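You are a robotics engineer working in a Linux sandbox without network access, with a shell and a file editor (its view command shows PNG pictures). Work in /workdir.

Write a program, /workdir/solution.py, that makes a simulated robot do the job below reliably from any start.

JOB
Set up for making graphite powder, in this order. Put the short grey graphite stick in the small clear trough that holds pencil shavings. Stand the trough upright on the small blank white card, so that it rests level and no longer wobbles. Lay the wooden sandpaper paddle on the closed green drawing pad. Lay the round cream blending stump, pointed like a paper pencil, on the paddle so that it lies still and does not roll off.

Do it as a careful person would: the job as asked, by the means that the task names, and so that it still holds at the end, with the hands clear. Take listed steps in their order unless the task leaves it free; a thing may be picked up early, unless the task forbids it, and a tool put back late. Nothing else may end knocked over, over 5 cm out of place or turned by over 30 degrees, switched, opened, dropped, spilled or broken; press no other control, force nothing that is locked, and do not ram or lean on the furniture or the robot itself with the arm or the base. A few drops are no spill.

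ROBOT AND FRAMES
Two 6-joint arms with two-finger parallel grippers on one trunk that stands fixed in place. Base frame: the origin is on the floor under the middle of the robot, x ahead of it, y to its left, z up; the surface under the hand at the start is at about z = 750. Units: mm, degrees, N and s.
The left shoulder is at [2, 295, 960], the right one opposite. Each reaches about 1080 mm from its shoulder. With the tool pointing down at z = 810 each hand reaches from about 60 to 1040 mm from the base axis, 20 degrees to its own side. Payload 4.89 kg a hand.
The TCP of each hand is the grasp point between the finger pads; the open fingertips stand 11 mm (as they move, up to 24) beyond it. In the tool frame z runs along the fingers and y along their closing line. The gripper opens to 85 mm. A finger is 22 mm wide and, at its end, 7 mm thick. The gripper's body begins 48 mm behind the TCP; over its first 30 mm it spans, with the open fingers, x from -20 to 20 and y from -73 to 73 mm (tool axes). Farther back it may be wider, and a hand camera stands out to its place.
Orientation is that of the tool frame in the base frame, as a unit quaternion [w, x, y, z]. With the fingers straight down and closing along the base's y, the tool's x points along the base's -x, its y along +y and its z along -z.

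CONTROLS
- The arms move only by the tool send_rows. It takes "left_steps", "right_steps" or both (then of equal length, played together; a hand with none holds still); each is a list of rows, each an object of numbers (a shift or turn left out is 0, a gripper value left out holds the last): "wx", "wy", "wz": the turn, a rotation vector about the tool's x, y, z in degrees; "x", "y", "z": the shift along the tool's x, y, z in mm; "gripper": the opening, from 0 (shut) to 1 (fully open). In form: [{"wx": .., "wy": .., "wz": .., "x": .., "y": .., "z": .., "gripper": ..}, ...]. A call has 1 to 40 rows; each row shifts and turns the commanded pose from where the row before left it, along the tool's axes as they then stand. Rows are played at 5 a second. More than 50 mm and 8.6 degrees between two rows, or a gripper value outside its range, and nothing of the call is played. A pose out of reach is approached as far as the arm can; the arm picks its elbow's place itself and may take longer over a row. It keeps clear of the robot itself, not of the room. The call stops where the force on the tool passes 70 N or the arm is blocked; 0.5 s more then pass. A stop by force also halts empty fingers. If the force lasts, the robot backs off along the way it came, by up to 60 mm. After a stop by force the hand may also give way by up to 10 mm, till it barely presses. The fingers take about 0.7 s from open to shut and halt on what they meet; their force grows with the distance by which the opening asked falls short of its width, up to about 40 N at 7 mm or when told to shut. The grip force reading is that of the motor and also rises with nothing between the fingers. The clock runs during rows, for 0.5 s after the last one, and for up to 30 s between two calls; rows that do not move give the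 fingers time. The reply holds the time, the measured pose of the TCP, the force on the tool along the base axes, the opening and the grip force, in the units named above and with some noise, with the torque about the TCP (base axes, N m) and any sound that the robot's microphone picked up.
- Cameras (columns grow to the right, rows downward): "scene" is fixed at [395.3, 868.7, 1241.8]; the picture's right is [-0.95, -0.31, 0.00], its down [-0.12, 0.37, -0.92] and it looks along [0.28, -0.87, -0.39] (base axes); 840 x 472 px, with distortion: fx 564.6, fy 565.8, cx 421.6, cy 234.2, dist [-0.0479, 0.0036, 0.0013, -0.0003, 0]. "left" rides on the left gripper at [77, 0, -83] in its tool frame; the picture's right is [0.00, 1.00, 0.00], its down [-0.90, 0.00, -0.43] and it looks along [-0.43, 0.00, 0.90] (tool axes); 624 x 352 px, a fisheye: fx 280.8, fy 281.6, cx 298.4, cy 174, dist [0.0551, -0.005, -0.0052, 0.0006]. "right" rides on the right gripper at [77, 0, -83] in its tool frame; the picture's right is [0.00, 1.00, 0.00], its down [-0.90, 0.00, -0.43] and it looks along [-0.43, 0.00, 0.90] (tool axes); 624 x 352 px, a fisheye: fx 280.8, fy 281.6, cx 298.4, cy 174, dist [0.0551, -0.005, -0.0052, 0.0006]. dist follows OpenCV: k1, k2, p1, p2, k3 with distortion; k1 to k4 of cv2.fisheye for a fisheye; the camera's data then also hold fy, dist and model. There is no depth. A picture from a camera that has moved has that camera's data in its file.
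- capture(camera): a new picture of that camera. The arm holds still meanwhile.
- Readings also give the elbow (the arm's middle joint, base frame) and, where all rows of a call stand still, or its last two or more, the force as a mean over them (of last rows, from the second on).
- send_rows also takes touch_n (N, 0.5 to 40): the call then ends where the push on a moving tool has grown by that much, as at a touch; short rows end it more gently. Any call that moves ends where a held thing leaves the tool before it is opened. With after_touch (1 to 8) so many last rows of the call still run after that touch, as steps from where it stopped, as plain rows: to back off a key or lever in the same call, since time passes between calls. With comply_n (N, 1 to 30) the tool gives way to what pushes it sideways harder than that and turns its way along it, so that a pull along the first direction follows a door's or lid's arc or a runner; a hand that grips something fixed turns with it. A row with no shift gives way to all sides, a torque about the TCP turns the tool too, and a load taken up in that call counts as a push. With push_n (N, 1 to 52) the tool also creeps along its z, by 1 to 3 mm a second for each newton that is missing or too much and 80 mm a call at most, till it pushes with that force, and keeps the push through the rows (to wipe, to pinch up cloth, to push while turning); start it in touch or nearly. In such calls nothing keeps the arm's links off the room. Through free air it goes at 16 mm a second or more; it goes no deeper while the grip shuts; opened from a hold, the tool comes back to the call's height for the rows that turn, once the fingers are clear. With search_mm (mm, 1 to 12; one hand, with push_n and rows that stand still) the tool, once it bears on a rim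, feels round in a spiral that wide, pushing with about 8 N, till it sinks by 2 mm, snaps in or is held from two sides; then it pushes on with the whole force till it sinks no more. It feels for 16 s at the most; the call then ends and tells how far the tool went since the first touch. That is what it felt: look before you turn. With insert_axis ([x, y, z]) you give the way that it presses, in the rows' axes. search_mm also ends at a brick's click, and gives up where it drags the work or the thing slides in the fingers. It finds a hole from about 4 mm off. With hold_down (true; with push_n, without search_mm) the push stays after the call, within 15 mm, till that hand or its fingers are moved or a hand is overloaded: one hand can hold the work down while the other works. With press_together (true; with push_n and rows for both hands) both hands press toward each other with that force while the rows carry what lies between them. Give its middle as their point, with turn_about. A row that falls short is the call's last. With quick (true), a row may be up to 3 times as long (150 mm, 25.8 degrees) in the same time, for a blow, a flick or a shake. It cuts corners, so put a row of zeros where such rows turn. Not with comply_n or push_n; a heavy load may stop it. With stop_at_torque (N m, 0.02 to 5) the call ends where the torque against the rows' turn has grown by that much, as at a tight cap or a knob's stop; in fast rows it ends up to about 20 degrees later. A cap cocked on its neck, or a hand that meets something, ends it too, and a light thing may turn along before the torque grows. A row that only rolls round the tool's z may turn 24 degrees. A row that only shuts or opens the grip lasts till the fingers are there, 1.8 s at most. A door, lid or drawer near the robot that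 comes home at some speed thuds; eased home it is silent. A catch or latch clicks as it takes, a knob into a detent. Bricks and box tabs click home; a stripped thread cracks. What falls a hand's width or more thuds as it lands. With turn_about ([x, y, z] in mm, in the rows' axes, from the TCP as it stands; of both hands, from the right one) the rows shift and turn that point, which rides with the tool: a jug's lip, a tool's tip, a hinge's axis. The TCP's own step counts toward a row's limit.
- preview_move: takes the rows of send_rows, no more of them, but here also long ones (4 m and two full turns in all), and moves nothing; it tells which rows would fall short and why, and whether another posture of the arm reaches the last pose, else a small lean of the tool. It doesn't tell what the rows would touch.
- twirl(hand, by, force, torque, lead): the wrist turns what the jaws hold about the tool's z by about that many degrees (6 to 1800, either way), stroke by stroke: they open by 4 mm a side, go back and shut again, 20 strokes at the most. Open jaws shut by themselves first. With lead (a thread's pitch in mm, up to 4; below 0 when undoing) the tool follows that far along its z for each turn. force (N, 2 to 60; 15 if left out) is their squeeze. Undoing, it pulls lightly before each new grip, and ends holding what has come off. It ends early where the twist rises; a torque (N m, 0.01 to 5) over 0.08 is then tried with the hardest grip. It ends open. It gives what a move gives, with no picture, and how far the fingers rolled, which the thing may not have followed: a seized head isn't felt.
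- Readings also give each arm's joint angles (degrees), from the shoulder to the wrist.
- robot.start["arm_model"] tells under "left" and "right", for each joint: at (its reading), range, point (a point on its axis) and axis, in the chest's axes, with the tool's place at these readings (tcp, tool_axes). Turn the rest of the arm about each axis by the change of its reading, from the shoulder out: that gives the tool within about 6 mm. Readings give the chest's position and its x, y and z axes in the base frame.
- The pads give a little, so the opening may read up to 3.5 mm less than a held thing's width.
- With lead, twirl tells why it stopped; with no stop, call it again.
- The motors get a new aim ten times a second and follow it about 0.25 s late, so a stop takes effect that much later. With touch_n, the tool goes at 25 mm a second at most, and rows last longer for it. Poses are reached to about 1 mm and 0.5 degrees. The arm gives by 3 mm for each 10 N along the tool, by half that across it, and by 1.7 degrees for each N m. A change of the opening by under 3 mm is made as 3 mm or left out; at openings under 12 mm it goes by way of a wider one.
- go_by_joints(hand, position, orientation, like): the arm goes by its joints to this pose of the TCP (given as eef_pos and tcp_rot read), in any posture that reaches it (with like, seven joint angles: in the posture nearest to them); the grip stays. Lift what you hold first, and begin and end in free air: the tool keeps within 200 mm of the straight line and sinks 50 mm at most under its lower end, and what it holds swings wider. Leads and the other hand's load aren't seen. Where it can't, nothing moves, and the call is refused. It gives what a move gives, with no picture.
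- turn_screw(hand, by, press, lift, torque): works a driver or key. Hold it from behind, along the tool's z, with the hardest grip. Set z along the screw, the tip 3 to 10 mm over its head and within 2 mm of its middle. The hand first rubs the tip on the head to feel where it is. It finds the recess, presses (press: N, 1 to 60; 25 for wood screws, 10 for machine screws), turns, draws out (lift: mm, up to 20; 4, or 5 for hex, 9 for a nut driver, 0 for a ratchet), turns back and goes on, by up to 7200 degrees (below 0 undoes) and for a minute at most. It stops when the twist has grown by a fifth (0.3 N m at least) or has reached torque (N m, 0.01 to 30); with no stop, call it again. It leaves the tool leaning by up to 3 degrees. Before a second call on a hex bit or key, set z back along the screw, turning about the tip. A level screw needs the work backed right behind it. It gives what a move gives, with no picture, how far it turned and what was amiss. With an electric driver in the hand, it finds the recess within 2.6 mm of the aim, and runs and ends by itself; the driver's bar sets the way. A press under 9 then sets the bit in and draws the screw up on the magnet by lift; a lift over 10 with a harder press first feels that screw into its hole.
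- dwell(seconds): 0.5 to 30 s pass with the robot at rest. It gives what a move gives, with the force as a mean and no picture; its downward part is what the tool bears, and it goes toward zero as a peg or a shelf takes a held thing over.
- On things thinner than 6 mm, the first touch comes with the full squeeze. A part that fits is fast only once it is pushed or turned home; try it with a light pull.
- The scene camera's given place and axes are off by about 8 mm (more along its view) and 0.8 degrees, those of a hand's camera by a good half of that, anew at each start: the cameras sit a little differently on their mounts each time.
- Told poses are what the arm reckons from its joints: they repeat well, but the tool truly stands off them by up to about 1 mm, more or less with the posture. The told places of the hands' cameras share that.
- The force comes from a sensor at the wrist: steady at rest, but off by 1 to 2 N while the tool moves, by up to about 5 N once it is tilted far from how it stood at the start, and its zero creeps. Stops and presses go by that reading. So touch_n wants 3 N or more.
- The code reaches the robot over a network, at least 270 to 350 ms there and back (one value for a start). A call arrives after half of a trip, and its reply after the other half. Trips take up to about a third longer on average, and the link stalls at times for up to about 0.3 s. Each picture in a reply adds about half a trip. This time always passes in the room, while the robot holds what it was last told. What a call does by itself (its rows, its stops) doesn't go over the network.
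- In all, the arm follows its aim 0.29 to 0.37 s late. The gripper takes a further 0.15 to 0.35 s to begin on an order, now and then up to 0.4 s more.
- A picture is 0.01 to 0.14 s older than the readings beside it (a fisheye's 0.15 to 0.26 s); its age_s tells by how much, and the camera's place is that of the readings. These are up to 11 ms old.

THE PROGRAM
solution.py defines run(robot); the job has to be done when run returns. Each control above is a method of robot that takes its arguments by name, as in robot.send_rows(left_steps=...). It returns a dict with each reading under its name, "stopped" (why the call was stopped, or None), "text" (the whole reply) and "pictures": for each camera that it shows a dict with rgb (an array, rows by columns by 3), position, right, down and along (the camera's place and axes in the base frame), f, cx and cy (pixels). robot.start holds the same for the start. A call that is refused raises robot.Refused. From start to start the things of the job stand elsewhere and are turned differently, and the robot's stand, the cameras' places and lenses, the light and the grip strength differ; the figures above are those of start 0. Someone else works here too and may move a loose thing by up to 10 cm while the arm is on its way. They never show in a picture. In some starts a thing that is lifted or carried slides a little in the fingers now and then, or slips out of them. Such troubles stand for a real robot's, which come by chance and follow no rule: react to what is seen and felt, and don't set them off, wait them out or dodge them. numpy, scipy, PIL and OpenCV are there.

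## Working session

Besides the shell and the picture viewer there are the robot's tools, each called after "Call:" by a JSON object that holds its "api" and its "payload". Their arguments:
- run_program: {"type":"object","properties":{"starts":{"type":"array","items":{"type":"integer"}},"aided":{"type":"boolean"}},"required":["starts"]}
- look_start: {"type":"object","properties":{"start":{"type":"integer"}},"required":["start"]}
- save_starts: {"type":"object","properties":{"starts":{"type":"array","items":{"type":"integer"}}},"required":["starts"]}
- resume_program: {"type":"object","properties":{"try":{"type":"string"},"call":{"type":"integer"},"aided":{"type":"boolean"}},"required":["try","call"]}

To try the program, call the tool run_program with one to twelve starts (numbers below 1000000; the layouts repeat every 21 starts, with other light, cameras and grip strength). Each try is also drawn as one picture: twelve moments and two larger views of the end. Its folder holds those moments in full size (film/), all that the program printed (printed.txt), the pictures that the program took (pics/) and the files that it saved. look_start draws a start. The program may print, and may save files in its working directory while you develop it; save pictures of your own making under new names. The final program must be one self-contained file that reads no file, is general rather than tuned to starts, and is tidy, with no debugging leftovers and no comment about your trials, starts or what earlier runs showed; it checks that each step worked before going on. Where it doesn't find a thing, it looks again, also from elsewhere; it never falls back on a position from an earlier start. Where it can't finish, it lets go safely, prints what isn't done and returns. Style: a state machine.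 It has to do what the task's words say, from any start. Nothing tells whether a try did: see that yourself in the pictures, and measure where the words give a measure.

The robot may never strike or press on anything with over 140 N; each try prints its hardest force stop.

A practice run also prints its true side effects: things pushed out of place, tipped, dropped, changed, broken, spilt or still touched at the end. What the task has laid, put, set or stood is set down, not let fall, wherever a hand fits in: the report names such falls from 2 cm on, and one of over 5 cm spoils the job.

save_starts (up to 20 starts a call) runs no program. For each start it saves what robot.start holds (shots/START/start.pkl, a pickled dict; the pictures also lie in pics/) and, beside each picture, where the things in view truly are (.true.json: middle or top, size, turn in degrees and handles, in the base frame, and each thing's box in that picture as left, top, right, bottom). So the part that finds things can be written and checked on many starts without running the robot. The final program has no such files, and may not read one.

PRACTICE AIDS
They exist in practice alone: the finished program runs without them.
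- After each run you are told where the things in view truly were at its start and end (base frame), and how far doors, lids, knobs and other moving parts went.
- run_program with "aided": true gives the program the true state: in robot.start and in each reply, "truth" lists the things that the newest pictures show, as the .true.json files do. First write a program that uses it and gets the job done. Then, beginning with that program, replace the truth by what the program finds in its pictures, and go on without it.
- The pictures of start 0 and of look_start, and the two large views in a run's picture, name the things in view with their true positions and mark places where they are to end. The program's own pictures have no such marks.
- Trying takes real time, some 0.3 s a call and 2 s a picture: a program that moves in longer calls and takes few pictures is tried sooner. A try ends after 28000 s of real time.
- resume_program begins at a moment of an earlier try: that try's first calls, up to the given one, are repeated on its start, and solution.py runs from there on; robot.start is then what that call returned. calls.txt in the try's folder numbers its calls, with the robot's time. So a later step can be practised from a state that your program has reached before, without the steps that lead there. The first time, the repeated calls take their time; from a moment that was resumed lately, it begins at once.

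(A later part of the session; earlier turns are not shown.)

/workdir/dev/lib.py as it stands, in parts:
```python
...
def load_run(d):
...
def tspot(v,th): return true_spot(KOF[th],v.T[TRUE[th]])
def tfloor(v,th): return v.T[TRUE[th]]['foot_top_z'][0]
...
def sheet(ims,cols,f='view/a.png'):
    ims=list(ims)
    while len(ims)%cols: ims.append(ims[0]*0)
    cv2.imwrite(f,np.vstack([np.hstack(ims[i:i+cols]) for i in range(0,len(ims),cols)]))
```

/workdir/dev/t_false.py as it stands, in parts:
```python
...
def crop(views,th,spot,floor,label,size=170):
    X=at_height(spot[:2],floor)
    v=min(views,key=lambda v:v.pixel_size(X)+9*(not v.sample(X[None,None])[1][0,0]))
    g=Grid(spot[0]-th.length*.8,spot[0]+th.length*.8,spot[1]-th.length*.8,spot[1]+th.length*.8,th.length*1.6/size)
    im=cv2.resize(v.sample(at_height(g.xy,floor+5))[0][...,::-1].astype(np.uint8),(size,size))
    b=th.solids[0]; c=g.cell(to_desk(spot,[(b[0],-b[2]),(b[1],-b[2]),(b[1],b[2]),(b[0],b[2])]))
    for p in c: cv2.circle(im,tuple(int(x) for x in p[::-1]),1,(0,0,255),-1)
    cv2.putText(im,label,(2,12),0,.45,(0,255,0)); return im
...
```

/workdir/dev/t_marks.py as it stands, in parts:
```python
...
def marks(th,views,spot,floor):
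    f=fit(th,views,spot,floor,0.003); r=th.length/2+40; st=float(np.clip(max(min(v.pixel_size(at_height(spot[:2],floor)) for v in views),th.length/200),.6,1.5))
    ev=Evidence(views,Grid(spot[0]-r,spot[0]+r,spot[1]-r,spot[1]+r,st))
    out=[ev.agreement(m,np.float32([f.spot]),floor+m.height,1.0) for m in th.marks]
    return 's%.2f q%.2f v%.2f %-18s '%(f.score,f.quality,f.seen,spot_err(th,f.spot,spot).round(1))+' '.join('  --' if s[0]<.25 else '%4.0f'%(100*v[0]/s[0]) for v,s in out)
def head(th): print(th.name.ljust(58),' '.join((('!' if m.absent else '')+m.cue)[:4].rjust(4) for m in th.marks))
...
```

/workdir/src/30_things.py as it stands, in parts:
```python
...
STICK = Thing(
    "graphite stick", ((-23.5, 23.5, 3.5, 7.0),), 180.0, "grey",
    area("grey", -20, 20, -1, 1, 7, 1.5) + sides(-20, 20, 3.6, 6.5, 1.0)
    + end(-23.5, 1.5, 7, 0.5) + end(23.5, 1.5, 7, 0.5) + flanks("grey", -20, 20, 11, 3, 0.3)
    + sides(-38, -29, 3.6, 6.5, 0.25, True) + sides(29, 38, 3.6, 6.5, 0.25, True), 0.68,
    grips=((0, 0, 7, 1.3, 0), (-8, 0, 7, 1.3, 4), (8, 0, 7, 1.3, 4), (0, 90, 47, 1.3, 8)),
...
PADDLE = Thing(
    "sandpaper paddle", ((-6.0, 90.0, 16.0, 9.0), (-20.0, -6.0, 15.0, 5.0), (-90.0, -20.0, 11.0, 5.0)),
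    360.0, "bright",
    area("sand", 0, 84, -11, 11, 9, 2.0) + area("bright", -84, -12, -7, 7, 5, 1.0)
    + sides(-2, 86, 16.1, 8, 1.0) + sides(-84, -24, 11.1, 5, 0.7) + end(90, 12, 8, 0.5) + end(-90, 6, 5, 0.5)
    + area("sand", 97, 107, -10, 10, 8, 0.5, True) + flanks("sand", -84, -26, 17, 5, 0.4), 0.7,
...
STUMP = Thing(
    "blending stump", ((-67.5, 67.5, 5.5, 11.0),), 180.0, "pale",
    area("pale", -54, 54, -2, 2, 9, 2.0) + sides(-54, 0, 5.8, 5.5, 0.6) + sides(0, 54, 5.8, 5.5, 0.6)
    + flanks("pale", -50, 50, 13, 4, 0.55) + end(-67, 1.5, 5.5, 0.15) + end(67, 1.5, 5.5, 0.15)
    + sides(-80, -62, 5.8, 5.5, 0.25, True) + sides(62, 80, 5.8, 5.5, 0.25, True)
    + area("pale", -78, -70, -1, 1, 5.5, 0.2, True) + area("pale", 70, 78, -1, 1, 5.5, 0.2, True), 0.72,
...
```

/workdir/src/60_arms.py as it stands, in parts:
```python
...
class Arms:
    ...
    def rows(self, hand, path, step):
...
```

```bash
cd /workdir && cat > dev/t_white.py <<'E'
import sys; sys.path.insert(0,'dev')
from lib import *
from t_marks import marks,head
from t_false import crop
ims=[]; rows={STUMP:[],STICK:[],PADDLE:[]}
for s in (6,7,8):
    views,m=load_run(f'runs/011_start{s}')
    for i,v in enumerate(views):
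        if v.tag=='verify' or (v.tag=='look' and views[i-1].tag=='look'):
            th=v.thing; rows[th].append(f'{s} {i:2d} {v.tag:7s} z{tfloor(v,th):.0f} '+marks(th,[v],tspot(v,th),tfloor(v,th)))
            if v.tag=='look': ims.append(crop([v],th,tspot(v,th),tfloor(v,th),f'{s} {i}',190))
        if v.tag=='tour' and (i+1==len(views) or views[i+1].tag!='tour'):
            for th in (STUMP,STICK): rows[th].append(f'{s} {i:2d} tour    z{tfloor(v,th):.0f} '+marks(th,views[i-13:i+1],tspot(v,th),tfloor(v,th)))
for th,r in rows.items(): head(th); print('\n'.join(r))
sheet(ims,8)
E
python dev/t_white.py; grep -h 'grip.*->' runs/011_start*/out.txt | awk '$6>5' | cut -c1-110 | head -24
```

```text
blending stump                                             pale edge edge edge edge !pal !pal edge edge !edg !edg !edg !edg !pal !pal
6 17 verify  z750 s0.61 q0.61 v1.00 [-4.3 -1.   0.3]     98   90   82   95   83    0    0   55   52   85  100  100   99    0   83
6 19 look    z750 s0.59 q0.59 v1.00 [ 4.  -1.7 -0.7]    100   68   85   84   66    0    0   44   48   96   91  100  100    0  100
6 37 tour    z750 s0.46 q0.46 v1.00 [-0.3 -1.8  0. ]    100   39   36   33   34    0    0   19   22  100   90  100  100    0   40
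6 39 verify  z760 s0.64 q0.64 v1.00 [-1.   3.7  2.4]     93   76   70   86   89   33    9   27   16  100   99  100   87    9    0
6 41 look    z760 s0.65 q0.65 v1.00 [ 3.   4.  -0.8]     93   76   82   68   79   58    8   21   55  100   72  100  100   11    0
6 63 tour    z760 s0.55 q0.55 v1.00 [0.  0.  0.3]       100   65   69   64   66    2    4   31   29  100  100  100  100    1    0
6 65 verify  z760 s0.58 q0.58 v1.00 [ 0.3  0.4 -0.7]    100   80   70   72   74    5    0    0   43  100  100  100  100   98    0
6 67 look    z760 s0.68 q0.68 v1.00 [-1.5  5.   0. ]    100   80   79   87   86   49    0   32   27  100  100  100   93  100    0
6 73 verify  z750 s0.68 q0.68 v1.00 [4.  0.7 0. ]       100   88   86   85   91   91    0   38   51   94   87  100   93    0    0
6 75 look    z750 s0.67 q0.67 v1.00 [-6.5 -1.4  0.7]     96   82   92   81   86  100    0   11   82   45  100   53   82    0   48
6 89 tour    z750 s0.55 q0.55 v1.00 [ 0.  -3.   1.6]     95   68   41   51   44   97    0    0   46   58  100   72   93    6    0
7 17 verify  z750 s0.60 q0.60 v1.00 [-0.3  1.8 -0.8]    100   85   89   85   78    0    0   44   38   99   94  100   89  100    0
7 19 look    z750 s0.60 q0.60 v1.00 [-5.4 -1.4  0.3]    100   81   67   75   80    0    0   58   50  100  100   81   80  100   28
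7 37 tour    z750 s0.49 q0.49 v1.00 [-8.4 -2.2  0. ]    100   37   43   33   46    0    0   43   39  100  100   88   81   97    7
7 39 verify  z760 s0.64 q0.64 v1.00 [ 1.5 -0.  -0.3]    100   77   70   62   77   23   16    9   45   97   98  100  100   14    0
7 41 look    z760 s0.74 q0.74 v1.00 [-1.8 -0.7  0. ]    100   75   62   75   72   45   60   12   59   92   98  100  100   22   22
7 63 tour    z760 s0.61 q0.61 v1.00 [ 0.7 -0.7  0.3]    100   75   66   69   65   15    6   23   41   93  100  100   99   37    0
7 65 verify  z760 s0.59 q0.59 v1.00 [-5.7 -0.7 -0.3]    100   70   70   76   77    2    3   51   64  100  100   93  100    5   10
7 67 look    z760 s0.77 q0.77 v1.00 [-6.5 -1.4 -0.3]    100   68   83   74   91   34   49   42   51  100  100   92  100   42   49
7 73 verify  z750 s0.73 q0.73 v1.00 [ 0.  -0.7  0. ]    100   81   81   83   86    0  100   41    0   69   96  100   96  100   79
7 75 look    z750 s0.72 q0.72 v1.00 [ 0.8  1.5 -0.6]     96   79   85   73   85    0  100   18   20   64  100   89   81  100  100
7 89 tour    z750 s0.62 q0.62 v1.00 [0. 0. 0.]           99   34   79   33   80    0   99   25    5   57   82   71   90   95   73
8 17 verify  z750 s0.45 q0.45 v1.00 [-1.4 -1.4  0. ]    100   56   19   69   12    0    0   18   26   99   94  100  100    0   47
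8 19 look    z750 s0.53 q0.53 v1.00 [-0.3  0.7  0. ]    100   68   50   70   54    0    0   12   30   87  100  100  100    0   62
8 37 tour    z750 s0.41 q0.41 v1.00 [-0.  -2.2  0. ]    100   33   17   25   15    0    0   11   20   99   92  100  100    0   44
8 39 verify  z760 s0.61 q0.61 v1.00 [-4.   1.8 -1.6]     99   78   54   92   72   20    7   44   43  100   90   81   91    0    7
8 41 look    z760 s0.58 q0.58 v1.00 [-6.  -0.7  0. ]    100   78   68   81   75    8    1    0   31  100   98   92   92    0   50
8 63 tour    z760 s0.53 q0.53 v1.00 [-1.8 -0.4  0. ]    100   70   60   74   63    1    1   25    0  100  100   96   91    0   18
8 65 verify  z760 s0.61 q0.61 v1.00 [-2.5  1.3  0. ]    100   78   67   70   73    0   18   17   31  100   99   95   98  100    0
8 67 look    z760 s0.70 q0.70 v1.00 [-6.5  1.   0. ]     98   91   75   93   79   16   25   30   18  100  100   99   91  100    6
8 73 verify  z750 s0.64 q0.64 v1.00 [-7.2 -1.8  0.3]    100   68   69   82   77   72    0    0   81   99   99   67   73    0   44
8 75 look    z750 s0.66 q0.66 v1.00 [-6.4  0.7 -0.7]    100   71   73   79   75   64    0   12   80   98  100   79   80    0   49
8 89 tour    z750 s0.53 q0.53 v1.00 [ 0.  -3.1  0. ]     99   56   40   48   36   81    0   17   16   67   94   77   88    0    0
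graphite stick                                             grey edge edge edge edge !gre !gre !edg !edg !edg !edg
6 21 verify  z752 s0.85 q0.85 v1.00 [-1.5  1.   0. ]     97   78   78   60   55  100  100   99   99  100   99
6 23 look    z752 s0.86 q0.86 v1.00 [-0.8  0.   0. ]     97   78   73   66   63  100  100  100  100  100  100
6 37 tour    z752 s0.80 q0.80 v1.00 [0. 0. 0.]           94   68   75   47   41  100  100  100  100  100  100
6 43 verify  z750 s0.86 q0.86 v1.00 [ 1.3 -0.4  0. ]     99   75   80   57   58  100  100  100  100  100  100
6 45 look    z750 s0.86 q0.86 v1.00 [-0.8 -0.3  0. ]    100   77   74   69   59  100   98  100  100  100  100
6 63 tour    z750 s0.78 q0.78 v1.00 [ 0.  -0.3  0. ]     94   76   71   30   40  100  100  100  100  100  100
6 69 verify  z760 s0.82 q0.82 v1.00 [ 1.7 -0.   0. ]    100   79   74   58   42   70   88  100  100  100  100
6 71 look    z760 s0.80 q0.80 v1.00 [-0.   0.8  0. ]    100   72   61   68   70   40   63  100  100  100  100
6 89 tour    z760 s0.75 q0.75 v1.00 [-0.   0.8  0. ]     95   75   48   31   49   89   95  100  100  100  100
7 21 verify  z752 s0.84 q0.84 v1.00 [ 0.8 -0.4  0. ]     98   75   75   57   54  100  100  100  100  100  100
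7 23 look    z752 s0.87 q0.87 v1.00 [ 0.4 -0.8  0. ]    100   69   77   73   67  100  100  100  100  100  100
7 37 tour    z752 s0.79 q0.79 v1.00 [0.7 0.  0. ]        97   77   70   35   33   99  100  100  100  100  100
7 43 verify  z750 s0.85 q0.85 v1.00 [0.7 0.  0. ]        99   79   77   53   58   99   99  100  100  100  100
7 45 look    z750 s0.87 q0.87 v1.00 [ 0.3 -0.8  0. ]     99   77   76   72   61  100  100  100  100  100  100
7 63 tour    z750 s0.79 q0.79 v1.00 [-0.3 -0.   0. ]     95   77   68   39   40  100  100  100  100  100  100
7 69 verify  z760 s0.77 q0.77 v1.00 [-0.1 -1.1  0. ]    100   75   75   19   68   65   52  100  100  100  100
7 71 look    z760 s0.77 q0.77 v1.00 [-0.7 -0.4  0. ]    100   74   54   62   69   43   46  100  100  100  100
7 89 tour    z760 s0.69 q0.69 v1.00 [-0.   1.5  0. ]    100   67   50   20   52   51   49  100  100  100  100
8 21 verify  z752 s0.77 q0.77 v1.00 [ 0.4 -0.4  0. ]     80   72   70   45   44  100  100   99   98   99  100
8 23 look    z752 s0.85 q0.85 v1.00 [0.3 0.  0. ]       100   73   72   65   65  100  100   99  100  100  100
8 37 tour    z752 s0.73 q0.73 v1.00 [-0.3 -0.3  0. ]     83   63   69   37   29  100  100  100  100  100  100
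8 43 verify  z750 s0.86 q0.86 v1.00 [-0.3  0.3  0. ]     99   81   77   55   57  100  100  100  100  100  100
8 45 look    z750 s0.87 q0.87 v1.00 [ 0.8 -1.   0. ]     98   79   77   66   64  100  100  100  100  100  100
8 63 tour    z750 s0.77 q0.77 v1.00 [ 0.4 -1.1  0. ]     86   73   82   39   27  100  100  100  100  100  100
8 69 verify  z760 s0.83 q0.83 v1.00 [-0.8  0.7  0. ]     91   76   75   48   68  100   92  100  100  100  100
8 71 look    z760 s0.85 q0.85 v1.00 [-0.7 -0.7  0. ]    100   65   76   71   74   98   87  100  100  100  100
8 89 tour    z760 s0.79 q0.79 v1.00 [-0.  -0.7  0. ]     95   76   76   35   41   96   83  100  100  100  100
sandpaper paddle                                           sand brig edge edge edge edge edge edge !san !san !san
6 47 verify  z752 s0.84 q0.86 v0.93 [-2.2  1.   0.3]    100  100   73   70   68   69   73   --  100  100  100
6 49 look    z752 s0.84 q0.84 v1.00 [-1.  -0.4  0.3]     99  100   72   76   63   68   58   67  100  100  100
7 47 verify  z752 s0.82 q0.87 v0.85 [-1.5 -0.   0.6]    100  100   72   70   75   69   --  100   --  100  100
7 49 look    z752 s0.85 q0.85 v1.00 [-0.3  0.3  0.6]    100  100   60   76   72   71   68   66  100  100  100
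8 47 verify  z752 s0.83 q0.85 v0.94 [-2.4 -0.4  0.2]    100  100   72   70   72   74   53   94   --  100  100
8 49 look    z752 s0.83 q0.83 v1.00 [-1.3 -0.3  0. ]     99  100   67   67   67   69   60   62  100  100  100
    grip left 7.0 -> 11.2 17.2 err [0.2 0.2 0.7 0.1 0.2 0.1] F [0.8, -0.6, 1.6]
    grip right 3.0 -> 6.8 27.6 err [ 0.4  0.2 -0.4 -0.1  0.3 -0.2] F [-0.7, -0.1, 0.4]
    grip left 7.0 -> 11.2 18.1 err [-0.5 -1.3  0.6 -0.7 -0.   0. ] F [0.5, 0.2, 1.0]
    grip left 3.0 -> 6.8 27.0 err [ 0.4 -0.3 -0.2  0.1 -0.  -0.1] F [0.2, 0.1, 1.0]
    grip right 28.0 -> 32.0 17.0 err [ 0.1 -0.4  1.  -0.1 -0.1 -0.5] F [0.0, 0.0, -0.1]
    grip left 7.0 -> 11.2 17.4 err [-0.6 -3.   0.3  0.3  0.1 -0.1] F [0.9, 0.0, 0.5]
    grip left 3.0 -> 6.8 26.8 err [ 0.3  0.5 -0.1  0.2 -0.2 -0.3] F [0.5, 0.2, 0.2]
    grip left 7.0 -> 11.2 17.4 err [ 0.4  0.1  0.6 -0.1 -0.4  0. ] F [0.7, -0.4, 0.2]
    grip left 7.0 -> 11.1 6.1 err [ 0.4  0.2  0.5  0.1 -0.1  0.1] F [0.0, -0.4, -0.1]
    grip right 3.0 -> 6.7 8.7 err [ 1.   0.7  0.7 -0.1 -0.2  0. ] F [-0.7, 0.4, 0.3]
    grip left 7.0 -> 11.1 8.8 err [ 0.3  0.9 -0.7  0.   0.2  0.2] F [-0.1, 0.3, 2.6]
    grip right 3.0 -> 6.7 9.4 err [ 2.1 -0.5 -0.7 -0.1  0.   0.6] F [0.1, -0.2, 0.4]
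    grip left 28.0 -> 31.9 5.8 err [ 2.4  0.6 -0.1  0.3 -0.   0.3] F [-0.6, 0.4, -0.8]
    grip left 7.0 -> 11.1 5.5 err [ 1.5  0.4 -0.5 -0.  -0.1  0.1] F [0.1, 0.3, 0.0]
    grip left 3.0 -> 6.7 8.1 err [ 1.5  0.7 -0.2  0.   0.1  0.2] F [0.0, 0.5, 0.2]
    grip left 7.0 -> 11.1 6.3 err [ 0.1  0.8  0.8  0.2 -0.2 -0.3] F [0.1, 0.0, 0.0]
    grip left 7.0 -> 11.1 18.0 err [ 1.   0.   0.7 -0.1  0.   0.1] F [-1.1, -0.1, 0.6]
    grip right 3.0 -> 6.7 22.8 err [ 1.1  1.2  2.3 -0.   0.2 -0. ] F [0.5, -1.2, -0.5]
    grip left 7.0 -> 11.1 18.5 err [-0.1 -1.7 -0.4  0.2 -0.  -0.2] F [-0.5, 0.0, 3.3]
    grip left 3.0 -> 6.7 22.8 err [-1.2  0.   0.8 -0.2 -0.3  0.1] F [-0.2, 0.1, 0.7]
    grip left 28.0 -> 31.9 17.2 err [ 0.1  0.3  0.7  0.1  0.  -0.1] F [-2.1, 0.7, -0.4]
    grip left 7.0 -> 11.1 17.8 err [ 0.2 -0.5  1.2  0.2 -0.1  0.2] F [-0.6, -0.3, -0.1]
    grip left 3.0 -> 6.7 23.2 err [ 0.1  0.7  0.1  0.6 -0.1 -0.2] F [-0.9, 0.6, 0.3]
    grip left 7.0 -> 11.1 18.0 err [ 0.  -0.1  0.7  0.3  0.1  0. ] F [-0.1, 0.4, -0.2]
```

View /workdir/view/a.png

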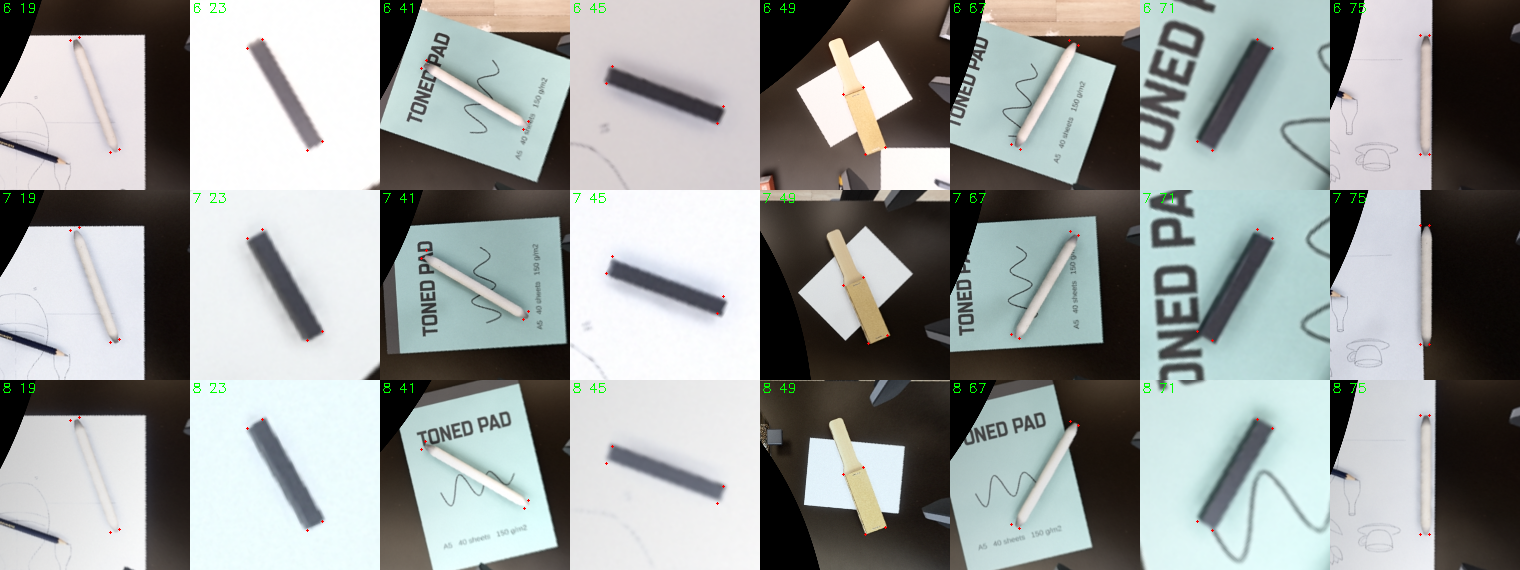

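```bash
cd /workdir && ls && wc -l src/*.py && cat build.sh && cat src/10_head.py src/20_camera.py
```

```text
build.sh
dev
pics
runs
shots
solution.py
src
start0
view
   81 src/10_head.py
  174 src/20_camera.py
  157 src/30_things.py
  165 src/40_finding.py
   98 src/50_clutter.py
  128 src/55_scene.py
  111 src/60_arms.py
  229 src/70_planning.py
  369 src/80_job.py
 1512 total
#!/bin/bash
cd /workdir; cat src/*.py > solution.py; [ "$1" = final ] || cat $([ -n "$1" ] && echo dev/$1.py) dev/debug.py >> solution.py; python -m py_compile solution.py && rm -rf __pycache__
"""Sets up the desk for making graphite powder.

Stick into the trough, trough onto the card, paddle onto the pad, stump onto the paddle.
Everything is found in the pictures of the hand cameras. Units: mm, degrees, N.
"""
import copy
import itertools
from collections import Counter
from contextlib import suppress
from dataclasses import dataclass, replace
from functools import cached_property

import cv2
import numpy as np
from scipy import ndimage
from scipy.optimize import least_squares
from scipy.spatial import cKDTree
from scipy.spatial.transform import Rotation

DESK = 750.0
FULL_OPENING = 85.0
HANDS = ("left", "right")


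class Stuck(Exception):
    """The job can't be taken further."""


# ---------------------------------------------------------------- geometry
# A pose is (x, y, z, yaw, pitch, roll). With all angles 0 the fingers point down and close along
# the base's y; pitch swings them forward about their closing line, roll swings them sideways.

TOOL_DOWN = np.diag([-1.0, 1.0, -1.0])


def tool_axes(pose):
    """The tool's axes, as columns, for one pose or an array of poses."""
    angles = np.asarray(pose, float)[..., 3:] * (1, -1, 1)
    return Rotation.from_euler("ZYX", angles, degrees=True).as_matrix() @ TOOL_DOWN


def heading(yaw):
    """The level unit vector at this yaw."""
    a = np.radians(yaw)
    return np.stack([np.cos(a), np.sin(a)], -1)


def wrap(angle, period=360.0):
    return (angle + period / 2) % period - period / 2


def at_height(xy, z):
    xy = np.asarray(xy, float)
    return np.concatenate([xy, np.broadcast_to(z, xy.shape[:-1])[..., None]], -1)


def raised(poses, by):
    return poses + np.array([0, 0, by, 0, 0, 0])


def fingertip_reach(opening):
    """How far the fingertips stand beyond the TCP; they swing forward as they close."""
    swing = 37.0 - (FULL_OPENING - opening) / 2
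    return np.sqrt(57.5 ** 2 - swing ** 2) - 33.0


def gripper_boxes(opening):
    """The hand as boxes (x0, x1, y0, y1, z0, z1) in the tool frame, from the fingertips back."""
    y, tip = opening / 2, fingertip_reach(opening)
    knuckle = 64 + 0.14 * opening
    finger = [(-11, 11, y, y + 7.5, tip - 38, tip),
              (-9, 9, y, y + 14, tip - 42, tip - 6),
              (-14, 14, y, y + 32, tip - 58, tip - 42),
              (-20, 20, min(y, 7), y + 16, -85, tip - 58),
              (-7, 7, y + 16, (y + 32 + knuckle) / 2, tip - 76, tip - 58),
              (-7, 7, y + 16, knuckle, -100, tip - 76)]
    mirrored = [(x0, x1, -y1, -y0, z0, z1) for x0, x1, y0, y1, z0, z1 in finger]
    body = [(-20, 20, -40, 40, -100, -48),
            (-56, 38, -38, 38, -200, -83),
            (38, 101, -16, 16, -128, -82)]
    return finger + mirrored + body


# ---------------------------------------------------------------- cameras

class View:
    """One picture of a hand camera. `mount` is that camera's correction, shared by its pictures."""

    def __init__(self, hand, picture, pose, opening, mount):
        self.hand, self.mount = hand, mount
        self.rgb = np.asarray(picture["rgb"], np.float32)
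        self.told_place = np.asarray(picture["position"], float)
        self.told_axes = np.array([picture["right"], picture["down"], picture["along"]], float).T
        self.focal = np.array([picture["f"], picture["fy"]])
        self.centre = np.array([picture["cx"], picture["cy"]])
        self.dist = np.asarray(picture["dist"], float)[:4]
        self.tcp, self.tool = np.asarray(pose[:3], float), tool_axes(pose)
        self.opening = opening
        self.usable = self.edges = None
        self.mask_hand(1.5 if mount.any() else 6.0)

    @cached_property
    def cues(self):
        return picture_cues(self.rgb)

    @cached_property
    def ground(self):
        return bare_ground(self)

    def frame(self, mount=None):
        """The camera's place and axes, corrected by a shift and a turn in its own frame."""
        mount = self.mount if mount is None else mount
        turn = Rotation.from_rotvec(mount[3:], degrees=True).as_matrix()
        return self.told_place + self.told_axes @ mount[:3], self.told_axes @ turn

    def project(self, points):
        place, axes = self.frame()
        local = ((points - place) @ axes).astype(np.float32)
        radius = np.hypot(local[..., 0], local[..., 1]) + 1e-6
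        theta = np.minimum(np.arctan2(radius, local[..., 2]), 1.6)
        scale = theta * np.polyval([*self.dist[::-1], 1.0], theta * theta) / radius
        return (local[..., :2] * scale[..., None] * self.focal + self.centre).astype(np.float32)

    def mask_hand(self, margin):
        """Marks the pixels that show neither the hand itself nor the dark rim of the lens."""
        rows, cols = self.rgb.shape[:2]
        v, u = np.mgrid[:rows, :cols]
        inside = np.hypot(u - self.centre[0], v - self.centre[1]) < 1.12 * self.focal[0]
        usable = inside.astype(np.uint8)
        for x0, x1, y0, y1, z0, z1 in gripper_boxes(self.opening)[:-2]:
            spans = [np.linspace(a - margin, b + margin, 3) for a, b in ((x0, x1), (y0, y1), (z0, z1))]
            self.blank(usable, self.tcp + np.array(list(itertools.product(*spans))) @ self.tool.T)
        usable[[0, -1], :] = usable[:, [0, -1]] = 0
        self.usable = usable

    def blank(self, mask, corners):
        cv2.fillConvexPoly(mask, cv2.convexHull(np.round(self.project(corners)).astype(np.int32)), 0)

    def without(self, solids):
        """The same picture, with what these convex solids hide marked as unusable."""
        other = copy.copy(self)
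        other.usable = self.usable.copy()
        for corners in solids:
            self.blank(other.usable, corners)
        return other

    def sample(self, points, image=None):
        """The picture's values at a 2-D array of points, and where they can be trusted."""
        pixels = self.project(points)
        image = self.rgb if image is None else image
        return (cv2.remap(image, pixels, None, cv2.INTER_LINEAR),
                cv2.remap(self.usable, pixels, None, cv2.INTER_NEAREST) > 0)

    def pixel_size(self, points):
        """About how many mm of a level surface one pixel covers at these points."""
        offset = points - self.frame()[0]
        distance = np.linalg.norm(offset, axis=-1)
        return distance / self.focal[0] * np.sqrt(distance / np.maximum(-offset[..., 2], 1.0))


class Grid:
    """A level raster over the desk: rows run along x, columns along y."""

    def __init__(self, x0, x1, y0, y1, step):
        self.origin, self.step = np.array([x0, y0], float), step
        self.xy = np.stack(np.meshgrid(np.arange(x0, x1, step), np.arange(y0, y1, step), indexing="ij"), -1)
        self.shape = self.xy.shape[:2]

    def place(self, cell):
        return self.origin + np.asarray(cell) * self.step

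    def cell(self, xy):
        return (np.asarray(xy) - self.origin) / self.step

    def at(self, image, xy):
        """The values of an image of this raster in the cells nearest to these places."""
        cells = np.round(self.cell(xy)).astype(int).clip(0, np.array(self.shape) - 1)
        return image[cells[..., 0], cells[..., 1]]


WORK_AREA = (180, 1200, -780, 780)
PAPER_TOP = DESK + 1.0


def paper_edges(view):
    """Where white paper ends against the dark desk: rays in the camera's frame, normals, mm a pixel."""
    grid = Grid(*WORK_AREA, 2.0)
    grey = view.rgb.mean(-1)
    rgb, seen = view.sample(at_height(grid.xy, PAPER_TOP))
    white = seen & (rgb.min(-1) > 150) & (np.ptp(rgb, axis=-1) < 0.13 * rgb.max(-1))
    white = ndimage.binary_opening(ndimage.binary_closing(white, iterations=3), iterations=9)
    white = ndimage.binary_propagation(white, mask=seen & (rgb.min(-1) > 150))
    smooth = ndimage.gaussian_filter(rgb.mean(-1), 1.5)
    rim = np.argwhere(white & ~ndimage.binary_erosion(white))[::2]
    if len(rim) == 0:
        return np.zeros((0, 3)), np.zeros((0, 2)), np.zeros(0)
    normal = -np.stack([g[tuple(rim.T)] for g in np.gradient(smooth)], -1)
    normal /= np.linalg.norm(normal, axis=1, keepdims=True) + 1e-9
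    xy = grid.place(rim)
    steps = np.linspace(-10, 10, 41)
    profile, seen = view.sample(at_height(xy[:, None] + normal[:, None] * steps[:, None], PAPER_TOP), grey)
    paper, desk = profile[:, :8], profile[:, -8:]
    contrast = paper.mean(1) - desk.mean(1)
    share = (profile - desk.mean(1, keepdims=True)) / np.maximum(contrast, 1)[:, None]
    points = at_height(xy + normal * (steps[0] + 0.5 * (share.sum(1) - 0.5))[:, None], PAPER_TOP)
    size = 1 / np.linalg.norm(view.project(points + at_height(normal, 0)) - view.project(points), axis=1).clip(0.01)
    inner, _ = view.sample(at_height(xy[:, None] - normal[:, None] * np.arange(8, 40, 4)[:, None], PAPER_TOP), grey)
    good = (seen.all(1) & (contrast > 90) & (paper.std(1) < 5) & (desk.std(1) < 5) & (size < 2.5)
            & (inner.min(1) > 0.85 * paper.mean(1)))
    place, axes = view.frame()
    return ((points - place) @ axes)[good], normal[good], size[good]


def calibrate(views, mounts):
    """Corrects the cameras' mounts so that all pictures agree on where the papers' edges lie."""
    for view in views:
        view.edges = view.edges or paper_edges(view)
    owner = np.concatenate([np.full(len(view.edges[0]), i) for i, view in enumerate(views)])
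    sight, normal, size = (np.concatenate(part) for part in zip(*(view.edges for view in views)))

    def on_desk(x):
        """The edge points for given mounts and for a given glow of white into dark in each picture."""
        trial = dict(zip(HANDS, x[:12].reshape(2, 6)))
        place, axes = map(np.array, zip(*(view.frame(trial[view.hand]) for view in views)))
        ray = np.einsum("nij,nj->ni", axes[owner], sight)
        hit = place[owner, :2] + ray[:, :2] / ray[:, 2:] * (PAPER_TOP - place[owner, 2:])
        return hit - normal * ((0.4 + x[12:][owner]) * size)[:, None]

    x = np.concatenate([mounts[hand] for hand in HANDS] + [np.zeros(len(views))])
    spread = np.concatenate([np.tile([4, 4, 7, 0.4, 0.4, 0.4], 2), np.full(len(views), 0.15)])
    for gate in (25.0, 10.0, 4.0):
        keys = np.c_[on_desk(x), normal * gate * 4]
        first, second = [], []
        for i in np.unique(owner):
            own, later = np.flatnonzero(owner == i), np.flatnonzero(owner > i)
            distance, nearest = cKDTree(keys[own]).query(keys[later])
            first.append(own[nearest[distance < gate]])
            second.append(later[distance < gate])
        if sum(map(len, first)) < 100:
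            return False
        first, second = np.concatenate(first), np.concatenate(second)
        weight = 1 / (0.1 * gate * np.hypot(size[first], size[second]))

        def misfit(x):
            hit = on_desk(x)
            error = ((hit[first] - hit[second]) * normal[first]).sum(1) * weight
            return np.concatenate([np.sign(error) * np.sqrt(np.log1p(error ** 2)) * 0.25, x / spread])

        fit = least_squares(misfit, x, x_scale=spread, max_nfev=20)
        x = fit.x
    for hand, mount in zip(HANDS, x[:12].reshape(2, 6)):
        mounts[hand][:] = mount
    for view in views:
        view.mask_hand(2.0)
    return True
```

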